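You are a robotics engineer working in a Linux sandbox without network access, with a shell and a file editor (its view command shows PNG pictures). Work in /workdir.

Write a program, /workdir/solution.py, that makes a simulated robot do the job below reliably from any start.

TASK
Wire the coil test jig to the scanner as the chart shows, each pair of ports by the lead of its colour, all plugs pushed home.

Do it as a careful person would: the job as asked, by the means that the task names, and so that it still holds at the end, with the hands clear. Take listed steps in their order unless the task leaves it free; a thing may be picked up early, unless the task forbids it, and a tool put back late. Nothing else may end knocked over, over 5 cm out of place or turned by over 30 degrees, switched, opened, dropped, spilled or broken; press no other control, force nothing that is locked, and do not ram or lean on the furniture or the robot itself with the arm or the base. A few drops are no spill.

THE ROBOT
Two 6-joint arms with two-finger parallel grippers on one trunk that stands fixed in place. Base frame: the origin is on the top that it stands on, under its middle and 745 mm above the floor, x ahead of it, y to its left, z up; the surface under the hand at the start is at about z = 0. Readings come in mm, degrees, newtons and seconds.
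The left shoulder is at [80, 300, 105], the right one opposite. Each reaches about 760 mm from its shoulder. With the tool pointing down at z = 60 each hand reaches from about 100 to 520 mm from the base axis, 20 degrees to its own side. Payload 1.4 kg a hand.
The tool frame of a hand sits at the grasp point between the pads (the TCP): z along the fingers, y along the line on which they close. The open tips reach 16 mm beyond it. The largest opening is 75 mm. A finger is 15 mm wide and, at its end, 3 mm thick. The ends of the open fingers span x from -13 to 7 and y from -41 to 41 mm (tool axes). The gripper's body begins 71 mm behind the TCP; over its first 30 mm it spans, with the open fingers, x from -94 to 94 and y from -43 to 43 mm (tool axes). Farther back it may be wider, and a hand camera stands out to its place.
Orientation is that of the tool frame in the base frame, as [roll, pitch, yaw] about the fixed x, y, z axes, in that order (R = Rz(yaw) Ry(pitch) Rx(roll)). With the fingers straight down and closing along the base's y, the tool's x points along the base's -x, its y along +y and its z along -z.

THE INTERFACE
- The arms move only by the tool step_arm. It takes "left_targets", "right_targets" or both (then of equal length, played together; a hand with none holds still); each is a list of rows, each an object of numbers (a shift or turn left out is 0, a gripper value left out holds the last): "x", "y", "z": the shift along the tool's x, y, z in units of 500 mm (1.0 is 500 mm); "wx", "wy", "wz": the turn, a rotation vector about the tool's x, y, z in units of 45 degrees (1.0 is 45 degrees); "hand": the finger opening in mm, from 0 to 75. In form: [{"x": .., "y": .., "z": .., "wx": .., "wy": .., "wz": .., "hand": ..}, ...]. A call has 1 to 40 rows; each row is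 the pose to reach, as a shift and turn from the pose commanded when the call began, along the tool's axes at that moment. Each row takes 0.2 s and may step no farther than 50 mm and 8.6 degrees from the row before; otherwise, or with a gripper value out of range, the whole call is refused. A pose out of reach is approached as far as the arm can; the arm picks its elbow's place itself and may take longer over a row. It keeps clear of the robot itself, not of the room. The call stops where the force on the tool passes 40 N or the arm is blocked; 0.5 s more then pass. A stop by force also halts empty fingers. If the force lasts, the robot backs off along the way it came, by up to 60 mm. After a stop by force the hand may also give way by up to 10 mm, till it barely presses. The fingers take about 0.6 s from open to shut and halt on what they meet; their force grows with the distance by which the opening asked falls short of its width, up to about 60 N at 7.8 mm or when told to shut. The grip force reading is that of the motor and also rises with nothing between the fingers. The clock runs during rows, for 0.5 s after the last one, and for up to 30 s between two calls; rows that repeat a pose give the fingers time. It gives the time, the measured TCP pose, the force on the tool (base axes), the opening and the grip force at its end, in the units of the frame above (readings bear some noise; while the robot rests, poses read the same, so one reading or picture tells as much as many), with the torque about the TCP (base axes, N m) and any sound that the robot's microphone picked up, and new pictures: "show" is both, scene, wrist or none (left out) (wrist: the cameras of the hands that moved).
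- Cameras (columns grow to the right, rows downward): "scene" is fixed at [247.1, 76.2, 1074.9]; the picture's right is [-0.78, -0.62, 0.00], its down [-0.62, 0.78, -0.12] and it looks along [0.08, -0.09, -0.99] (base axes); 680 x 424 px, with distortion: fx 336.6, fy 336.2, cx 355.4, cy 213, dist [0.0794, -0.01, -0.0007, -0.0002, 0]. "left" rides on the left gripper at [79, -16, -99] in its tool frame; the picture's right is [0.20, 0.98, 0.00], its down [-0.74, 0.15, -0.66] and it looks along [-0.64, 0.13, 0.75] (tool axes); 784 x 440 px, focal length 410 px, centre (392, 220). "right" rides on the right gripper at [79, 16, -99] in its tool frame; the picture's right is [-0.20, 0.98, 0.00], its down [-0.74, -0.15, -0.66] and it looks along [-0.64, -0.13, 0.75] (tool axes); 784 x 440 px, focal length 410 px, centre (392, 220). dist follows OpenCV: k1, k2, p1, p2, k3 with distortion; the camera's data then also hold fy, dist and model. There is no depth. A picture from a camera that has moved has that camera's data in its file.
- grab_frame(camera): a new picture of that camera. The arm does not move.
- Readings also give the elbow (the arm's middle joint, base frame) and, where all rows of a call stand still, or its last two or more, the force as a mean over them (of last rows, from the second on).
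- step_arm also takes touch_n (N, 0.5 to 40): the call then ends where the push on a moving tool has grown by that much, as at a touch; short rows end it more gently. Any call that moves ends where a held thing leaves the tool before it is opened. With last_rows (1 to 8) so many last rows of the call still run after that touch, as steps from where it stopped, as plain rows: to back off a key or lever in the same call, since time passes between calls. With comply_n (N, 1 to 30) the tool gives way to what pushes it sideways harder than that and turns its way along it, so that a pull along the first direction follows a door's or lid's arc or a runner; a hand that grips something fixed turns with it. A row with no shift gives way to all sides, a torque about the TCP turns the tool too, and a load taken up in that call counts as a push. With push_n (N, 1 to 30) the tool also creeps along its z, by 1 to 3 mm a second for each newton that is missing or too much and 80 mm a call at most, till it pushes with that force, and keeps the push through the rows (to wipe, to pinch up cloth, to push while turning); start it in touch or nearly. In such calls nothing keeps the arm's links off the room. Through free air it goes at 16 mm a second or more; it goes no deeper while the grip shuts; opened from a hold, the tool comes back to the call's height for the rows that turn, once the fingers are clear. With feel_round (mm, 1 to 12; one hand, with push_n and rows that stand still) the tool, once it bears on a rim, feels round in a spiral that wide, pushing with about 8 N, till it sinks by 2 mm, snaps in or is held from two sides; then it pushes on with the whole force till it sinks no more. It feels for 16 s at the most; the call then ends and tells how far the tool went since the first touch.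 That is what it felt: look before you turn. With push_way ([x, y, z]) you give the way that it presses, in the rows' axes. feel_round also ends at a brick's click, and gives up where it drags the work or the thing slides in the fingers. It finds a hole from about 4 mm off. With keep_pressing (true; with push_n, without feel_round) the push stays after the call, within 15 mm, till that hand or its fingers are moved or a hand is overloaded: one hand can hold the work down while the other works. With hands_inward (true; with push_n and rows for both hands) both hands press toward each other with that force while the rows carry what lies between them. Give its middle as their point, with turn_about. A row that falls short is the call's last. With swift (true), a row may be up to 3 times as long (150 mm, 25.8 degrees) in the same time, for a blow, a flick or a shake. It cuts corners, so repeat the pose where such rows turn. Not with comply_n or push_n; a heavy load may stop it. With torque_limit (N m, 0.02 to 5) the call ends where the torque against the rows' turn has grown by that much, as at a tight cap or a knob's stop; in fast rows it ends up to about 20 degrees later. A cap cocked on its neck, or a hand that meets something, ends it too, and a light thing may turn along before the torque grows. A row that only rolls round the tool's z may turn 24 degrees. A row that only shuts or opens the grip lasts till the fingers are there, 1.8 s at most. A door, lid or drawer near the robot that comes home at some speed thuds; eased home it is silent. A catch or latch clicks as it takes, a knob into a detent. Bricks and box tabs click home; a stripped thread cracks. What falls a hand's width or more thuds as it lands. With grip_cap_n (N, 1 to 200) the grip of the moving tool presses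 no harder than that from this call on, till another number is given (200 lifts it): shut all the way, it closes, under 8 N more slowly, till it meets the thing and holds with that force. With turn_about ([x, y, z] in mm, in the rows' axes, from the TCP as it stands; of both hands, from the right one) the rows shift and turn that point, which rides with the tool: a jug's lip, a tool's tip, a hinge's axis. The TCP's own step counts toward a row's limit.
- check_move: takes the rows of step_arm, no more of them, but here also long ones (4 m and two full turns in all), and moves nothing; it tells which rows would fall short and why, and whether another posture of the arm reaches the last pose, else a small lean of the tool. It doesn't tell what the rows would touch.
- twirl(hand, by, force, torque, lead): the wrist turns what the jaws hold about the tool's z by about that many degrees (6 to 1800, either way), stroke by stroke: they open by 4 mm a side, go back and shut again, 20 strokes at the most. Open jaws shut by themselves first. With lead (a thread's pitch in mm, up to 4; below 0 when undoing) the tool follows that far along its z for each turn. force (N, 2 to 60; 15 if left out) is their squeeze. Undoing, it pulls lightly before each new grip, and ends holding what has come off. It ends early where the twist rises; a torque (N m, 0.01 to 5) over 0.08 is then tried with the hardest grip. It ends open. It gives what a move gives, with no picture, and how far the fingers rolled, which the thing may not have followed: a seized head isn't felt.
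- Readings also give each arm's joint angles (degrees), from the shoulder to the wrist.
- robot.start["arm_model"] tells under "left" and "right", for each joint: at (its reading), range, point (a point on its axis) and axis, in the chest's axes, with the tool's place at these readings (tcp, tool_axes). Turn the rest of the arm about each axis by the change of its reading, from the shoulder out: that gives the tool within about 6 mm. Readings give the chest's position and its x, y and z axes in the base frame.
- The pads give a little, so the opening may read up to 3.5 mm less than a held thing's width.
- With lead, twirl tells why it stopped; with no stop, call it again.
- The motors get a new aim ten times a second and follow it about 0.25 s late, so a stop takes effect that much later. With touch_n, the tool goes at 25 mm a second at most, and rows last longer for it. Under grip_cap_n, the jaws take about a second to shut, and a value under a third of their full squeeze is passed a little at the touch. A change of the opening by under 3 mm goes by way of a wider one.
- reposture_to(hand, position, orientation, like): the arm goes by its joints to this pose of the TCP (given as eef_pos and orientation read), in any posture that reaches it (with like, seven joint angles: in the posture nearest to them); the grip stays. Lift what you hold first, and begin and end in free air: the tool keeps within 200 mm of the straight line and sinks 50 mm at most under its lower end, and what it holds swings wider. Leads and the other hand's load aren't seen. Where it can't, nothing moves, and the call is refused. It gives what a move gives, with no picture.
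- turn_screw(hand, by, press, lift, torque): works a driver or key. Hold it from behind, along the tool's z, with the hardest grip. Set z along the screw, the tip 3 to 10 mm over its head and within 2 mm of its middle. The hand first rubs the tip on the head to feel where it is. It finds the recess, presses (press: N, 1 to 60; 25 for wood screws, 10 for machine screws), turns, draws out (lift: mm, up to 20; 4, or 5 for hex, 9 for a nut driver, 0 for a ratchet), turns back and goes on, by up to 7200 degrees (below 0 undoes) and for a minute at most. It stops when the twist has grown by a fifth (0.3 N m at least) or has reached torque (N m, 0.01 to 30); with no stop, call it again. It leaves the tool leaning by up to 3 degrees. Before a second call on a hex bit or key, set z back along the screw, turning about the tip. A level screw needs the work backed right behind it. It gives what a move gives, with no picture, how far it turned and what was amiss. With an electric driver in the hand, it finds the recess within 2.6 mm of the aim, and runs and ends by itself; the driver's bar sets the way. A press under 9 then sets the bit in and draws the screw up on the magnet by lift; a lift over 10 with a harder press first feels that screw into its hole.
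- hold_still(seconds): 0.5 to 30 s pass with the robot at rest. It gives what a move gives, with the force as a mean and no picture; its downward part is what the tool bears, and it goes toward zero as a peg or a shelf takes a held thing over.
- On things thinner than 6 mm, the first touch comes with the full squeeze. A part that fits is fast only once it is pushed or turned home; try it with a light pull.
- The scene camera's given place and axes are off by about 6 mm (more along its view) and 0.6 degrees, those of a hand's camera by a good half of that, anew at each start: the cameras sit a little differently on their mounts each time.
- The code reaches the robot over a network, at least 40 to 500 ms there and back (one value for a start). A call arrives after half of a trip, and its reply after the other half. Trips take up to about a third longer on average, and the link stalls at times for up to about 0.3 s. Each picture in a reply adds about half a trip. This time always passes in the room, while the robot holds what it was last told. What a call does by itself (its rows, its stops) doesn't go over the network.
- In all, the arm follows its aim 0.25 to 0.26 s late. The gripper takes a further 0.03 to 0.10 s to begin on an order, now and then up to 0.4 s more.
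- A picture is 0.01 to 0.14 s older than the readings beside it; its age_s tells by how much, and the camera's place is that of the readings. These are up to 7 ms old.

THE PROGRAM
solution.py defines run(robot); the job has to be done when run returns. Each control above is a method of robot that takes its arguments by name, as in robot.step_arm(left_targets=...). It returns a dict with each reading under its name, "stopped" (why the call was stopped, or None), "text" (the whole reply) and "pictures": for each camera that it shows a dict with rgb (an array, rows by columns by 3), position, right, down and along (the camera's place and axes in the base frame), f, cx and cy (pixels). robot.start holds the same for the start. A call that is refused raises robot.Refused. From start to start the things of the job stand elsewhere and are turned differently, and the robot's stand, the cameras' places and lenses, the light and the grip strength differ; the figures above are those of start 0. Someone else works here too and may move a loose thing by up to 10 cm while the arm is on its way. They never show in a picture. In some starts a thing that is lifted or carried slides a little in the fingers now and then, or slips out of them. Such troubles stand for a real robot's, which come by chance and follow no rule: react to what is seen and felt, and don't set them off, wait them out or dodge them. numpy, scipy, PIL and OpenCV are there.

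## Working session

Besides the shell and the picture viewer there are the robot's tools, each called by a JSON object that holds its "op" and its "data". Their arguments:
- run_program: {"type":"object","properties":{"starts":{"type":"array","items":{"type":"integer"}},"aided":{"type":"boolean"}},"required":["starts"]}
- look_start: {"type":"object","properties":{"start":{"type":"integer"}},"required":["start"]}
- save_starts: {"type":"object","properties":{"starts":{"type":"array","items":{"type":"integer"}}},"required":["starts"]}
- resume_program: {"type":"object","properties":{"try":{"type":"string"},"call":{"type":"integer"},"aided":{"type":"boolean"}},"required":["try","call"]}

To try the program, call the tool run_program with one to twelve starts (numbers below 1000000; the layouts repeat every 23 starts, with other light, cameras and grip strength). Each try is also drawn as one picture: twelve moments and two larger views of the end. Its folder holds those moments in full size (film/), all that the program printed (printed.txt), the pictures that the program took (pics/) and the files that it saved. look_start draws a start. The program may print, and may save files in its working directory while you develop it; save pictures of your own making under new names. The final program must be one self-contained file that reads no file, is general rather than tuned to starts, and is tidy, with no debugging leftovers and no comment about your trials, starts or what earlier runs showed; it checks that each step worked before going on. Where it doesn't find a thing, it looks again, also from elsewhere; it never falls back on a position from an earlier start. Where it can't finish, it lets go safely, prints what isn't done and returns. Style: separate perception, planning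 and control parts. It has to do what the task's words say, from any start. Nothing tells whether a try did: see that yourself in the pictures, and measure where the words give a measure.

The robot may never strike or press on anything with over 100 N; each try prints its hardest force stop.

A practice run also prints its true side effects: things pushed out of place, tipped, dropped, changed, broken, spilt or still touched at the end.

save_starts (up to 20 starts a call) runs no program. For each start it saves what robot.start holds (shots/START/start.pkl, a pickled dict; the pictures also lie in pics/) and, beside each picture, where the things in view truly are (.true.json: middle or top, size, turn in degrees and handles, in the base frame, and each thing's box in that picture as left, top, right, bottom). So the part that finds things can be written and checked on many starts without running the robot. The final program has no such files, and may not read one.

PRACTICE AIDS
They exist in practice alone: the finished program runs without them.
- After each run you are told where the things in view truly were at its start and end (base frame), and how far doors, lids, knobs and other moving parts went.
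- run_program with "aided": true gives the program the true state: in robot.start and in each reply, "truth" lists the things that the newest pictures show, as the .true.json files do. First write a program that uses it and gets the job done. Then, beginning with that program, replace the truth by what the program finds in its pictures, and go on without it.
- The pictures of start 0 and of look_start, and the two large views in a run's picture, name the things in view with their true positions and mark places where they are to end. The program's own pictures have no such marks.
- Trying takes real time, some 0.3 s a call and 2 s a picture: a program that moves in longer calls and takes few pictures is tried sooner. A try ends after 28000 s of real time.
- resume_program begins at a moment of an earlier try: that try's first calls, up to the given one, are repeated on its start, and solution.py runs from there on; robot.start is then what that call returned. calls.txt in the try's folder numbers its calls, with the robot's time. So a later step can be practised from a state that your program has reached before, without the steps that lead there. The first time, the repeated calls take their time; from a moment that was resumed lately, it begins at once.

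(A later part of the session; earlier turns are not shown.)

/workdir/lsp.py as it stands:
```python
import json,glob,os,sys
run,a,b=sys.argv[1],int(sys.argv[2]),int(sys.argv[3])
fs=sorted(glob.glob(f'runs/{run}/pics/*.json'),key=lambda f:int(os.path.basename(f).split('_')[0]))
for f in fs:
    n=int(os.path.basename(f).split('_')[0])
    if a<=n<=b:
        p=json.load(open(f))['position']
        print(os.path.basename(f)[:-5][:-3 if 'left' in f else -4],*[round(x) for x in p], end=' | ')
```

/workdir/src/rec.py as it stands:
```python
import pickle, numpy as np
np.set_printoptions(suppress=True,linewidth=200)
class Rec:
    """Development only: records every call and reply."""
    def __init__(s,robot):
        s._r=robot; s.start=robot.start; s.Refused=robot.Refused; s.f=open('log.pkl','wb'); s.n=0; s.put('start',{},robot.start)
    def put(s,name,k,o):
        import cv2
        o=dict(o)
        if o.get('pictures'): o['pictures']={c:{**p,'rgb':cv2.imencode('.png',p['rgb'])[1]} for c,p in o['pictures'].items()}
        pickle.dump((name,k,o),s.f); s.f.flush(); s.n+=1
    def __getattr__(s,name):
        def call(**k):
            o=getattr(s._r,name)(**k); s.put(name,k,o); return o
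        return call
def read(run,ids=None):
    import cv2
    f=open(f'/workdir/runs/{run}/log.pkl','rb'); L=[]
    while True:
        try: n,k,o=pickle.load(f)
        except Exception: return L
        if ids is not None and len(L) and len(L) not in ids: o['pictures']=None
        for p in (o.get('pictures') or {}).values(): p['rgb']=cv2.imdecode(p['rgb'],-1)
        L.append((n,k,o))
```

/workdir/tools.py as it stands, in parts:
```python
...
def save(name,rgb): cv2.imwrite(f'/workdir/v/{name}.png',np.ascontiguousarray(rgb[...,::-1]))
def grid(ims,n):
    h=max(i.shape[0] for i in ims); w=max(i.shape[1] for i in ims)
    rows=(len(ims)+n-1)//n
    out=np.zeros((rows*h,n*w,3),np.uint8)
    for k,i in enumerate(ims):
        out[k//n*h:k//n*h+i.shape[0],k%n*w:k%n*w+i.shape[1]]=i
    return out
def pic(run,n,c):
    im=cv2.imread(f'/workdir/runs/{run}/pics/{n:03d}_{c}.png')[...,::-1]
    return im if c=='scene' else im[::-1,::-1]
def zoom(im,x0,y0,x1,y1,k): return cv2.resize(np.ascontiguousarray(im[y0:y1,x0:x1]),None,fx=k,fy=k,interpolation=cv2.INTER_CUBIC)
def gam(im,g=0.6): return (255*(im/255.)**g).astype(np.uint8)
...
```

View /workdir/v/a.png

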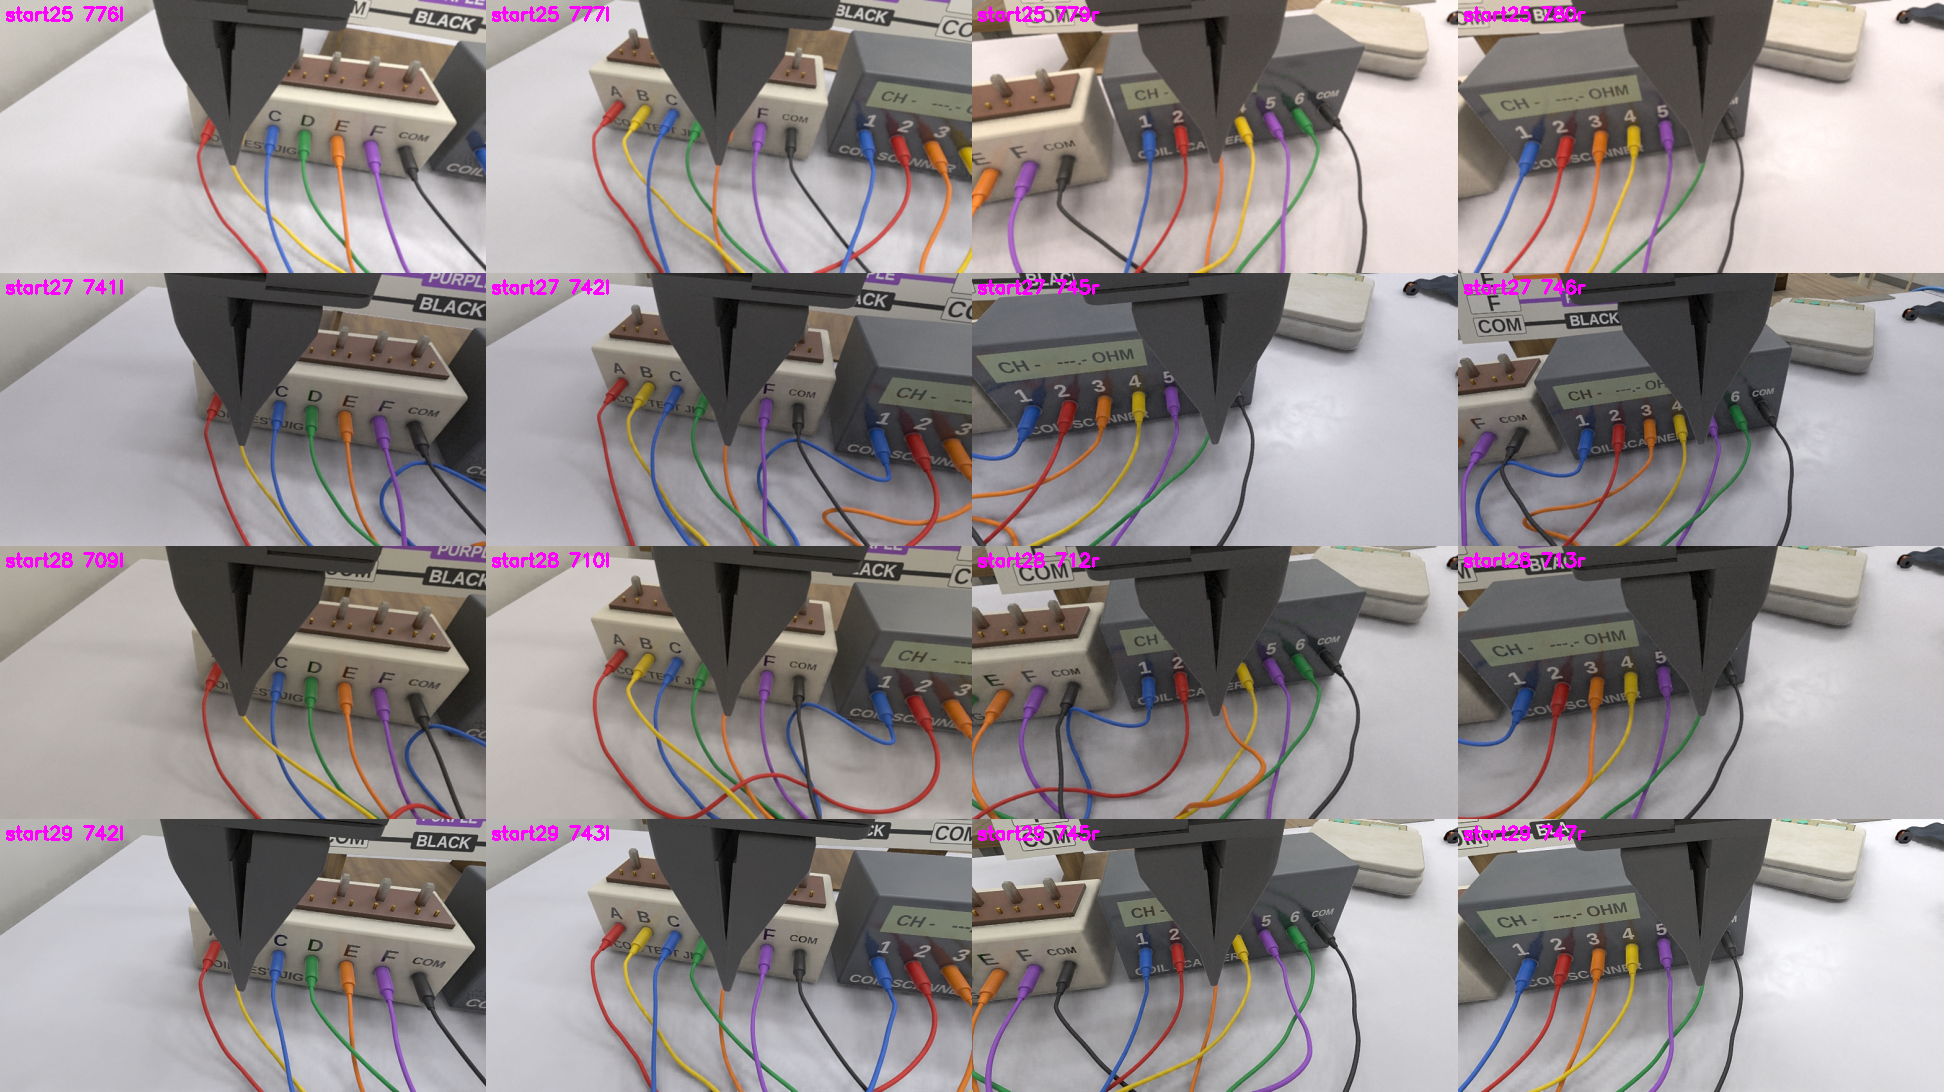

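View /workdir/runs/029_start28/film.png

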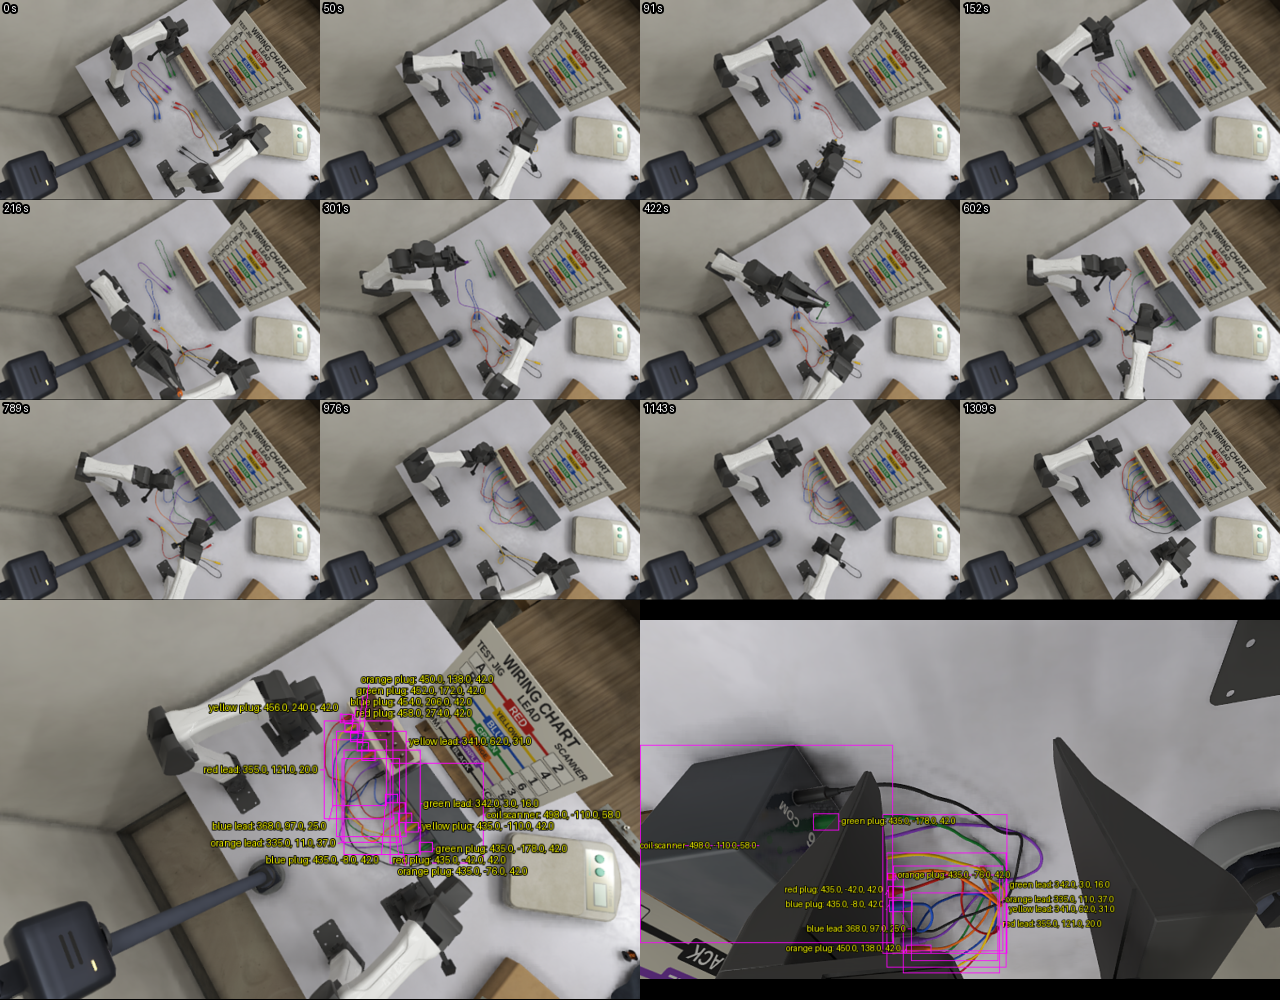

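{"op": "run_program", "data": {"starts": [30,32,33,34]}}

```text
start 30: the program ran to its end; ended at 3474 s after 1626 calls; force stops 0; side effects: none; picture: runs/030_start30/film.png
truly, at the start (base frame, mm): coil scanner middle [497.0, -210.0, 58.0], turned -90.0 degrees; red lead middle [294.0, -223.0, 2.0]; red plug middle [269.0, -84.0, 6.0], turned -168.0 degrees; red plug middle [296.0, -78.0, 6.0], turned 14.0 degrees; yellow lead middle [408.0, -400.0, 2.0]; yellow plug middle [336.0, -276.0, 6.0], turned 25.0 degrees; yellow plug middle [362.0, -264.0, 6.0], turned -160.0 degrees; blue lead middle [196.0, 59.0, 2.0]; blue plug middle [166.0, -80.0, 6.0], turned -159.0 degrees; blue plug middle [139.0, -73.0, 6.0], turned -21.0 degrees; green lead middle [350.0, 89.0, 2.0]; green plug middle [397.0, -41.0, 6.0], turned -146.0 degrees; green plug middle [372.0, -55.0, 6.0], turned 28.0 degrees; orange lead middle [173.0, 147.0, 4.0]; orange plug middle [251.0, 25.0, 6.0], turned -159.0 degrees; orange plug middle [229.0, 17.0, 6.0], turned 33.0 degrees
truly, at the end (base frame, mm): coil scanner middle [522.0, -199.0, 58.0], turned -109.0 degrees; red lead middle [353.0, 34.0, 21.0]; red plug middle [485.0, -114.0, 42.0], turned 72.0 degrees; red plug middle [459.0, 179.0, 42.0], turned -88.0 degrees; yellow lead middle [349.0, -3.0, 24.0]; yellow plug middle [460.0, 145.0, 42.0], turned 91.0 degrees; yellow plug middle [463.0, -179.0, 42.0], turned 71.0 degrees; blue lead middle [333.0, 232.0, 25.0]; blue plug middle [266.0, 188.0, 6.0], turned -128.0 degrees; blue plug middle [461.0, 111.0, 42.0], turned 33.0 degrees; green lead middle [341.0, -70.0, 17.0]; green plug middle [440.0, -243.0, 42.0], turned 71.0 degrees; green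 plug middle [462.0, 77.0, 42.0], turned 90.0 degrees; orange lead middle [421.0, -78.0, 25.0]; orange plug middle [463.0, 43.0, 42.0], turned -86.0 degrees; orange plug middle [474.0, -146.0, 42.0], turned -109.0 degrees
g out.
The left hand takes the blue lead to lay a plug down better.
The right hand takes the blue lead to plug it in.
That did not work: the plug sits askew in the fingers.
The left hand takes the blue lead to plug it in.
That did not work: the plug sits askew in the fingers.
The left hand takes the blue lead to draw a plug out.
The left hand takes the blue lead to lay a plug down better.
The right hand takes the blue lead to plug it in.
That did not work: the plug sits askew in the fingers.
The left hand takes the blue lead to plug it in.
That did not work: the plug sits askew in the fingers.
The left hand takes the blue lead to draw a plug out.
The left hand takes the blue lead to lay a plug down better.
The right hand takes the blue lead to plug it in.
That did not work: the plug sits askew in the fingers.
The left hand takes the blue lead to plug it in.
That did not work: the plug sits askew in the fingers.
The right hand takes the blue lead to draw a plug out.
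That did not work: the fingers may have missed the cable.
The left hand takes the blue lead to draw a plug out.
The right hand takes the blue lead to lay a plug down better.
The right hand takes the blue lead to plug it in.
That did not work: the plug does not go home.
The left hand takes the red lead to plug it in.
The red lead has snapped into the jig.
The red lead has snapped into the scanner.
The left hand takes the yellow lead to plug it in.
The yellow lead has snapped into the jig.
The yellow lead has snapped into the scanner.
The left hand takes the green lead to plug it in.
The green lead has snapped into the jig.
The green lead has snapped into the scanner.
The left hand takes the purple lead to plug it in.
The purple lead has snapped into the jig.
The purple lead has snapped into the scanner.
The right hand takes the blue lead to draw a plug out.
The left hand takes the blue lead to plug it in.
That did not work: the plug sits askew in the fingers.
The left hand takes the blue lead to lay a plug down better.
The left hand takes the blue lead to lay a plug down better.
The right hand takes the blue lead to plug it in.
That did not work: the plug sits askew in the fingers.
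The left hand takes the blue lead to plug it in.
That did not work: the plug sits askew in the fingers.
The right hand takes the blue lead to plug it in.
That did not work: the plug sits askew in the fingers.
The left hand takes the blue lead to draw a plug out.
Not done: the blue lead is not plugged into the scanner.

start 32: the program ran to its end; ended at 1294 s after 669 calls; force stops 0; side effects: none; picture: runs/030_start32/film.png
truly, at the start (base frame, mm): coil scanner middle [497.0, -210.0, 58.0], turned -90.0 degrees; red lead middle [263.0, -204.0, 2.0]; red plug middle [289.0, -63.0, 6.0], turned 121.0 degrees; red plug middle [316.0, -70.0, 6.0], turned -10.0 degrees; yellow lead middle [290.0, -360.0, 2.0]; yellow plug middle [345.0, -228.0, 6.0], turned -29.0 degrees; yellow plug middle [370.0, -241.0, 6.0], turned 148.0 degrees; blue lead middle [152.0, 68.0, 3.0]; blue plug middle [139.0, -74.0, 6.0], turned -13.0 degrees; blue plug middle [111.0, -70.0, 6.0], turned -11.0 degrees; green lead middle [378.0, 183.0, 2.0]; green plug middle [392.0, 40.0, 6.0], turned -173.0 degrees; green plug middle [364.0, 40.0, 6.0], turned -3.0 degrees; orange lead middle [193.0, 174.0, 3.0]; orange plug middle [199.0, 33.0, 6.0], turned -10.0 degrees; orange plug middle [173.0, 30.0, 6.0], turned 85.0 degrees
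truly, at the end (base frame, mm): coil scanner middle [499.0, -209.0, 58.0], turned -91.0 degrees; red lead middle [329.0, 13.0, 16.0]; red plug middle [437.0, -141.0, 42.0], turned -87.0 degrees; red plug middle [430.0, 178.0, 42.0], turned -95.0 degrees; yellow lead middle [333.0, -28.0, 14.0]; yellow plug middle [436.0, -209.0, 42.0], turned -85.0 degrees; yellow plug middle [427.0, 144.0, 42.0], turned -95.0 degrees; blue lead middle [328.0, 3.0, 22.0]; blue plug middle [424.0, 110.0, 42.0], turned -103.0 degrees; blue plug middle [437.0, -107.0, 42.0], turned 90.0 degrees; green lead middle [327.0, -96.0, 20.0]; green plug middle [435.0, -277.0, 42.0], turned 90.0 degrees; green plug middle [422.0, 76.0, 42.0], turned 84.0 degrees; orange lead middle [350.0, -60.0, 22.0]; orange plug middle [419.0, 43.0, 42.0], turned -91.0 degrees; orange plug middle [436.0, -175.0, 42.0], turned 90.0 degrees
The left hand takes the purple lead to put it aside.
The left hand takes the green lead to put it aside.
The right hand takes the red lead to plug it in.
The red lead has snapped into the scanner.
The red lead has snapped into the jig.
The right hand takes the yellow lead to plug it in.
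The yellow lead has snapped into the scanner.
The yellow lead has snapped into the jig.
The left hand takes the orange lead to plug it in.
The orange lead has snapped into the jig.
The orange lead has snapped into the scanner.
The left hand takes the blue lead to plug it in.
The blue lead has snapped into the jig.
The blue lead has snapped into the scanner.
The left hand takes the green lead to plug it in.
The green lead has snapped into the jig.
The green lead has snapped into the scanner.
The left hand takes the purple lead to plug it in.
The purple lead has snapped into the jig.
The purple lead has snapped into the scanner.
The right hand takes the black lead to lay a plug down better.
The right hand takes the black lead to plug it in.
The black lead has snapped into the scanner.
The black lead has snapped into the jig.
All leads are plugged in as the chart shows.

start 33: the program ran to its end; ended at 1884 s after 958 calls; force stops 0; side effects: none; picture: runs/030_start33/film.png
truly, at the start (base frame, mm): coil scanner middle [497.0, -110.0, 58.0], turned -90.0 degrees; red lead middle [353.0, -171.0, 2.0]; red plug middle [342.0, -28.0, 6.0], turned 160.0 degrees; red plug middle [370.0, -29.0, 6.0], turned 5.0 degrees; yellow lead middle [371.0, -359.0, 3.0]; yellow plug middle [362.0, -215.0, 6.0], turned -159.0 degrees; yellow plug middle [389.0, -216.0, 6.0], turned 177.0 degrees; blue lead middle [275.0, 176.0, 10.0]; blue plug middle [297.0, 39.0, 6.0], turned -175.0 degrees; blue plug middle [263.0, 33.0, 6.0], turned 168.0 degrees; green lead middle [357.0, 196.0, 2.0]; green plug middle [373.0, 50.0, 6.0], turned -173.0 degrees; green plug middle [353.0, 57.0, 6.0], turned -148.0 degrees; orange lead middle [144.0, 225.0, 2.0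]; orange plug middle [176.0, 85.0, 6.0], turned -158.0 degrees; orange plug middle [148.0, 82.0, 6.0], turned 4.0 degrees
truly, at the end (base frame, mm): coil scanner middle [498.0, -110.0, 58.0], turned -90.0 degrees; red lead middle [317.0, 114.0, 15.0]; red plug middle [435.0, -42.0, 42.0], turned 81.0 degrees; red plug middle [414.0, 279.0, 42.0], turned -129.0 degrees; yellow lead middle [327.0, 62.0, 16.0]; yellow plug middle [435.0, -110.0, 42.0], turned 88.0 degrees; yellow plug middle [415.0, 245.0, 42.0], turned -93.0 degrees; blue lead middle [316.0, 122.0, 33.0]; blue plug middle [435.0, -8.0, 42.0], turned 90.0 degrees; blue plug middle [416.0, 211.0, 42.0], turned 93.0 degrees; green lead middle [328.0, -4.0, 17.0]; green plug middle [417.0, 177.0, 42.0], turned 98.0 degrees; green plug middle [435.0, -178.0, 42.0], turned 87.0 degrees; orange lead middle [319.0, 52.0, 30.0]; orange plug middle [435.0, -76.0, 42.0], turned -91.0 degrees; orange plug middle [420.0, 143.0, 42.0], turned -88.0 degrees
right hand takes the red lead to put it aside.
The left hand takes the blue lead to plug it in.
The blue lead has snapped into the jig.
The blue lead has snapped into the scanner.
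The right hand takes the yellow lead to plug it in.
The yellow lead has snapped into the scanner.
The yellow lead has snapped into the jig.
The left hand takes the purple lead to draw a plug out.
The right hand takes the orange lead to draw a plug out.
That did not work: the fingers may have missed the cable.
The left hand takes the purple lead to put it aside.
The right hand takes the orange lead to plug it in.
At the catch: the fingers do not get round the hanging plug.
At the catch: the fingers do not get round the hanging plug.
At the catch: the fingers do not get round the hanging plug.
That did not work: the hanging plug could not be caught.
At a closer look: no orange plug is where one was seen.
The right hand takes the orange lead to plug it in.
At the catch: the fingers do not get round the hanging plug.
At the catch: the fingers do not get round the hanging plug.
At the catch: the fingers do not get round the hanging plug.
That did not work: the hanging plug could not be caught.
The left hand takes the purple lead to plug it in.
That did not work: a move was stopped: stopped in row 6 (left hand): the held thing left the tool; the commanded pose is now the measured one.
The right hand takes the red lead to lay a plug down better.
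The right hand takes the red lead to plug it in.
The red lead has snapped into the scanner.
The red lead has snapped into the jig.
The left hand takes the green lead to plug it in.
The green lead has snapped into the jig.
The green lead has snapped into the scanner.
The right hand takes the black lead to plug it in.
The black lead has snapped into the scanner.
The black lead has snapped into the jig.
The right hand takes the orange lead to plug it in.
The orange lead has snapped into the jig.
The right hand takes the orange lead to draw a plug out.
At a closer look: no orange plug is where one was seen.
The left hand takes the purple lead to plug it in.
The purple lead has snapped into the jig.
The purple lead has snapped into the scanner.
At a closer look: no orange plug is where one was seen.
At a closer look: no orange plug is where one was seen.
The right hand takes the orange lead to draw a plug out.
The left hand takes the orange lead to plug it in.
The orange lead has snapped into the scanner.
All leads are plugged in as the chart shows.

start 34: the program ran to its end; ended at 1882 s after 873 calls; force stops 0; side effects: none; picture: runs/030_start34/film.png
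truly, at the start (base frame, mm): coil scanner middle [497.0, -110.0, 58.0], turned -90.0 degrees; red lead middle [320.0, -123.0, 2.0]; red plug middle [339.0, 11.0, 6.0], turned 180.0 degrees; red plug middle [367.0, 13.0, 6.0], turned 6.0 degrees; yellow lead middle [369.0, -302.0, 2.0]; yellow plug middle [326.0, -165.0, 6.0], turned -177.0 degrees; yellow plug middle [354.0, -159.0, 6.0], turned -172.0 degrees; blue lead middle [257.0, 275.0, 2.0]; blue plug middle [185.0, 151.0, 6.0], turned 147.0 degrees; blue plug middle [162.0, 167.0, 6.0], turned 160.0 degrees; green lead middle [392.0, 246.0, 2.0]; green plug middle [397.0, 103.0, 6.0], turned -176.0 degrees; green plug middle [369.0, 105.0, 6.0], turned -7.0 degrees; orange lead middle [221.0, 185.0, 5.0]; orange plug middle [252.0, 53.0, 6.0], turned 16.0 degrees; orange plug middle [226.0, 41.0, 6.0], turned 20.0 degrees
truly, at the end (base frame, mm): coil scanner middle [498.0, -110.0, 58.0], turned -90.0 degrees; red lead middle [335.0, 113.0, 26.0]; red plug middle [435.0, -42.0, 42.0], turned -89.0 degrees; red plug middle [417.0, 269.0, 42.0], turned -86.0 degrees; yellow lead middle [321.0, 60.0, 25.0]; yellow plug middle [435.0, -110.0, 42.0], turned 87.0 degrees; yellow plug middle [420.0, 235.0, 42.0], turned -86.0 degrees; blue lead middle [312.0, 101.0, 20.0]; blue plug middle [423.0, 201.0, 42.0], turned -80.0 degrees; blue plug middle [435.0, -8.0, 42.0], turned 90.0 degrees; green lead middle [323.0, -5.0, 34.0]; green plug middle [425.0, 168.0, 42.0], turned 95.0 degrees; green plug middle [435.0, -178.0, 42.0], turned -90.0 degrees; orange lead middle [301.0, 25.0, 30.0]; orange plug middle [428.0, 134.0, 42.0], turned -86.0 degrees; orange plug middle [435.0, -76.0, 42.0], turned -90.0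 degrees
The left hand takes the orange lead to put it aside.
The right hand takes the yellow lead to put it aside.
The right hand takes the red lead to put it aside.
The left hand takes the green lead to put it aside.
The right hand takes the black lead to plug it in.
The black lead has snapped into the scanner.
The black lead has snapped into the jig.
The left hand takes the purple lead to plug it in.
The purple lead has snapped into the jig.
The purple lead has snapped into the scanner.
The left hand takes the blue lead to lay a plug down better.
The left hand takes the blue lead to plug it in.
The blue lead has snapped into the jig.
The blue lead has snapped into the scanner.
The left hand takes the green lead to plug it in.
That did not work: the plug does not go home.
The right hand takes the red lead to plug it in.
The red lead has snapped into the scanner.
The red lead has snapped into the jig.
The right hand takes the yellow lead to plug it in.
The yellow lead has snapped into the scanner.
The yellow lead has snapped into the jig.
The left hand takes the orange lead to plug it in.
The orange lead has snapped into the jig.
The orange lead has snapped into the scanner.
The right hand takes the green lead to plug it in.
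The green lead has snapped into the scanner.
The green lead has snapped into the jig.
All leads are plugged in as the chart shows.
```

```bash
cd /workdir; head -40 runs/030_start30/printed.txt; python lsp.py 030_start30 20 620 | cut -c1-9000
```

```text
The right hand takes the yellow lead to lay a plug down better.
The right hand takes the yellow lead to put it aside.
The left hand takes the green lead to put it aside.
The right hand takes the red lead to put it aside.
The right hand takes the black lead to plug it in.
The black lead has snapped into the scanner.
The black lead has snapped into the jig.
The left hand takes the purple lead to put it aside.
The left hand takes the orange lead to plug it in.
The orange lead has snapped into the jig.
At the port: the plug sits askew in the fingers.
That did not work: the plug does not go home.
The right hand takes the orange lead to plug it in.
At the port: the plug sits askew in the fingers.
That did not work: the plug does not go home.
The right hand takes the orange lead to plug it in.
The orange lead has snapped into the scanner.
The left hand takes the blue lead to plug it in.
The blue lead has snapped into the jig.
That did not work: the plug does not go home.
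The right hand takes the blue lead to plug it in.
At the port: the plug sits askew in the fingers.
That did not work: the plug does not go home.
The right hand takes the blue lead to plug it in.
At the port: the plug sits askew in the fingers.
That did not work: the plug does not go home.
The right hand takes the blue lead to draw a plug out.
The left hand takes the blue lead to plug it in.
At the port: something holds the hand back.
That did not work: the plug does not go home.
The left hand takes the blue lead to plug it in.
That did not work: the plug does not go home.
The right hand takes the blue lead to draw a plug out.
The left hand takes the blue lead to plug it in.
That did not work: the plug sits askew in the fingers.
The left hand takes the blue lead to plug it in.
That did not work: the plug sits askew in the fingers.
The right hand takes the blue lead to draw a plug out.
The left hand takes the blue lead to lay a plug down better.
The right hand takes the blue lead to plug it in.
020_l 268 310 255 | 020_r 258 -316 258 | 022_l 268 385 248 | 022_r 254 -390 249 | 023_r 370 -404 175 | 025_r 361 -389 119 | 026_r 364 -390 101 | 027_r 367 -391 86 | 030_r 367 -390 121 | 043_r 257 -317 262 | 043_l 270 310 255 | 044_l 267 385 248 | 044_r 255 -389 250 | 046_r 196 -167 171 | 048_r 188 -174 66 | 049_r 185 -172 48 | 050_r 189 -168 40 | 053_r 189 -168 75 | 074_l 267 312 256 | 074_r 256 -317 261 | 076_r 256 -390 251 | 076_l 269 385 247 | 079_l 300 49 172 | 080_l 286 58 67 | 081_l 286 54 45 | 083_l 290 50 37 | 084_l 292 48 36 | 086_l 290 50 68 | 105_l 267 310 256 | 105_r 255 -318 261 | 106_r 257 -391 251 | 106_l 267 384 249 | 107_r 256 -212 173 | 109_r 255 -226 64 | 110_r 261 -224 51 | 111_r 264 -222 41 | 113_r 264 -222 77 | 132_r 255 -317 261 | 132_l 267 311 256 | 133_r 257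 -389 250 | 133_l 268 385 248 | 134_r 295 -280 174 | 136_r 296 -296 62 | 137_r 301 -294 51 | 138_r 304 -293 41 | 140_r 304 -293 76 | 152_l 225 275 219 | 154_l 225 275 219 | 156_l 225 275 219 | 158_l 225 275 219 | 160_l 225 275 219 | 163_l 225 275 219 | 165_l 225 275 219 | 167_l 225 275 219 | 169_l 225 275 219 | 170_l 290 104 272 | 172_l 278 90 249 | 173_l 274 76 250 | 174_l 272 68 250 | 177_r 184 -288 214 | 177_l 180 -28 217 | 178_r 234 -291 97 | 180_r 250 -292 82 | 181_r 263 -292 74 | 182_r 274 -292 68 | 197_l 188 -44 94 | 198_l 253 -46 68 | 199_l 270 -44 64 | 200_l 281 -39 67 | 201_l 280 -39 68 | 208_l 274 -49 66 | 209_l 282 -42 67 | 210_l 283 -45 68 | 226_l 266 311 258 | 226_r 256 -319 261 | 227_r 257 -390 250 | 227_l 268 385 249 | 228_l 262 137 170 | 230_l 255 149 65 | 231_l 252 150 50 | 232_l 251 145 40 | 234_l 251 145 74 | 250_l 267 310 258 | 250_r 257 -318 261 | 252_l 266 384 247 | 252_r 256 -390 250 | 253_l 186 136 168 | 254_l 175 140 62 | 255_l 176 137 53 | 256_l 175 138 38 | 258_l 175 138 73 | 269_r 215 -281 220 | 271_r 215 -281 220 | 273_r 215 -281 220 | 274_r 303 -111 273 | 275_r 296 -96 251 | 276_r 292 -81 252 | 277_r 290 -72 252 | 281_r 184 -240 214 | 281_l 182 21 214 | 282_l 195 24 101 | 283_l 261 24 79 | 284_l 275 26 71 | 285_l 286 30 74 | 286_l 287 30 74 | 303_r 182 -158 94 | 304_r 248 -155 72 | 313_l 172 141 222 | 313_r 171 -140 222 | 315_r 256 -317 261 | 315_l 266 311 256 | 316_r 257 -390 251 | 316_l 268 385 247 | 317_r 233 -177 169 | 318_r 218 -172 64 | 319_r 220 -171 43 | 320_r 225 -169 34 | 321_r 219 -168 42 | 322_r 224 -166 33 | 324_r 225 -166 68 | 326_r 191 -159 98 | 337_r 172 -139 223 | 337_l 171 140 225 | 338_r 257 -317 261 | 338_l 268 312 257 | 339_r 257 -389 250 | 339_l 271 384 246 | 340_r 230 -177 170 | 341_r 218 -171 65 | 342_r 219 -172 44 |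 343_r 223 -173 34 | 346_r 223 -173 68 | 348_r 188 -158 100 | 349_r 257 -156 69 | 350_r 269 -157 68 | 351_r 277 -157 65 | 364_r 256 -317 260 | 364_l 267 311 256 | 365_l 268 385 246 | 365_r 257 -390 250 | 368_l 150 55 172 | 369_l 164 60 56 | 370_l 165 54 48 | 371_l 166 53 41 | 373_l 166 54 74 | 382_r 214 -280 220 | 384_r 214 -280 220 | 386_r 214 -280 220 | 389_r 214 -280 220 | 391_r 214 -280 220 | 393_r 214 -280 220 | 394_r 306 -105 277 | 395_r 298 -87 253 | 396_r 292 -73 254 | 397_r 290 -64 254 | 400_l 184 90 211 | 400_r 188 -169 214 | 401_l 203 93 106 | 402_l 266 92 78 | 403_l 285 91 75 | 404_l 292 91 71 | 405_l 293 92 71 | 421_r 183 -90 96 | 422_r 247 -86 75 | 423_r 262 -88 70 | 424_r 274 -92 72 | 430_r 266 -92 66 | 431_r 271 -92 66 | 438_r 263 -94 62 | 439_r 270 -98 64 | 440_r 270 -96 64 | 447_r 266 -92 68 | 448_r 273 -97 70 | 449_r 275 -96 70 | 465_r 272 -87 70 | 466_r 282 -84 73 | 484_r 280 -73 75 | 485_r 293 -69 71 | 510_r 172 -140 226 | 510_l 173 140 224 | 512_l 268 310 256 | 512_r 256 -316 262 | 513_r 256 -389 250 | 513_l 269 384 247 | 514_r 239 -114 170 | 515_r 226 -108 65 | 516_r 229 -108 45 | 517_r 233 -106 36 | 519_r 233 -106 72 | 521_r 221 -45 101 | 522_r 284 -51 76 | 523_r 300 -56 69 | 524_r 307 -60 71 | 542_r 307 -52 72 | 543_r 319 -47 68 | 544_r 320 -50 69 | 551_r 313 -46 70 | 563_r 172 -140 224 | 563_l 172 140 225 | 564_l 267 311 257 | 564_r 256 -316 260 | 565_l 270 385 248 | 565_r 257 -388 252 | 566_r 240 -108 168 | 567_r 228 -104 67 | 569_r 230 -105 44 | 570_r 235 -103 34 | 572_r 236 -102 69 | 574_r 233 -30 98 | 575_r 296 -41 74 | 576_r 311 -46 66 | 587_l 171 141 224 | 587_r 171 -140 224 | 588_r 257 -316 260 | 588_l 267 312 257 | 589_l 270 385 248 | 589_r 257 -388 251 | 590_r 242 -105 168 | 591_r 331 -181 142 | 596_r 330 -182 136 | 602_l 268 311 256 |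 602_r 256 -317 262 | 603_l 268 385 248 | 603_r 256 -389 250 | 605_l 133 -53 171 | 606_l 122 -60 63 | 607_l 124 -61 52 | 608_l 124 -60 41 | 611_l 98 -44 78 | 614_l 216 -67 109 | 615_l 277 -80 86 | 616_l 298 -82 81 | 617_l 308 -80 76 | 618_l 309 -79 77 | 
```

View /workdir/runs/030_start30/film.png

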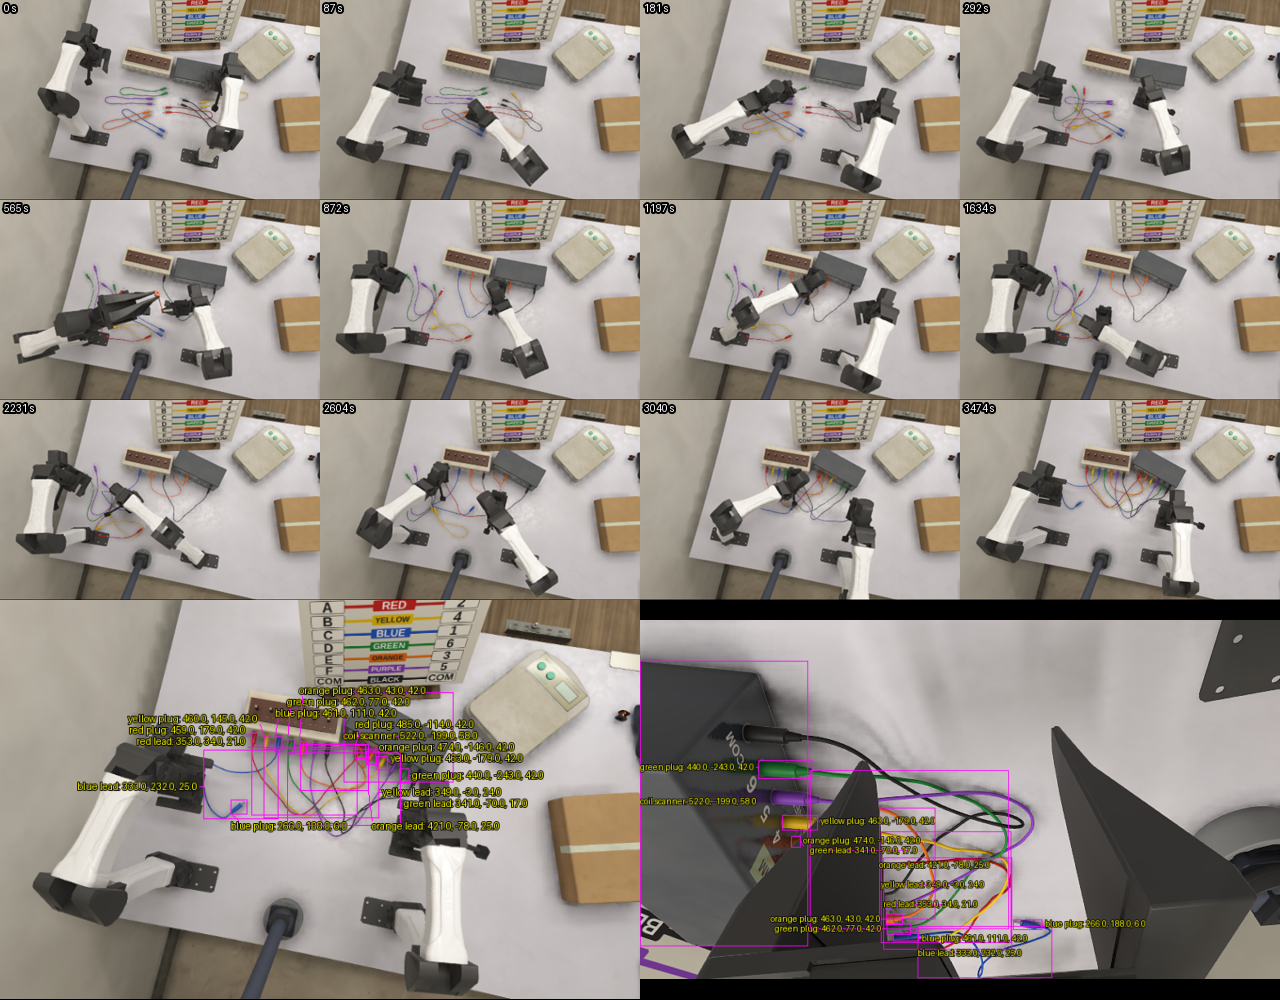

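```bash
cd /workdir; python - <<'E'
from tools import *
r='030_start30'
ims=[]
for n in (277,303,304,326,348,351,397,400,421,422,424,431,440,449,466,485,519,521,522,524):
    im=zoom(gam(pic(r,n,'right'),.65),230,150,550,370,1.2); cv2.putText(im,str(n),(5,20),0,.7,(255,0,255),2); ims.append(im)
save('a',grid(ims,5))
E
sed -n 395,490p runs/030_start30/calls.txt | tr '\n' ';' | sed 's/ s step_arm//g'
```

```text
395 874.9;396 876.6;397 878.2;398 879.2;399 880.1;400 881.0;401 881.8;402 882.7;403 883.6;404 884.5;405 885.3;406 886.2;407 887.1;408 888.0;409 890.4;410 892.8;411 894.1;412 897.8;413 899.4;414 901.0;415 902.2;416 903.1;417 903.9;418 904.8;419 905.7;420 906.6;421 907.5;422 908.4;423 909.3;424 910.2;425 912.5;426 914.9;427 917.2;428 919.5;429 920.5;430 924.2;431 925.8;432 927.5;433 928.5;434 929.3;435 930.2;436 931.1;437 932.0;438 932.9;439 933.8;440 934.7;441 935.5;442 936.4;443 938.7;444 941.0;445 943.3;446 945.6;447 947.9;448 948.9;449 953.2;450 954.6 s hold_still;451 957.6;452 960.1;453 961.6;454 963.5;455 965.0;456 966.9;457 970.2;458 974.8;459 977.1;460 983.4;461 986.3;462 988.0;463 990.2;464 991.8;465 993.8;466 995.2;467 997.1;468 1000.0;469 1001.6;470 1003.4;471 1004.4;472 1005.3;473 1006.2;474 1007.1;475 1008.0;476 1008.8;477 1009.7;478 1010.6;479 1011.5;480 1013.8;481 1016.0;482 1018.3;483 1020.6;484 1022.9;485 1023.9;486 1027.6;487 1029.1;488 1030.8;489 1032.5;490 1033.5;
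```

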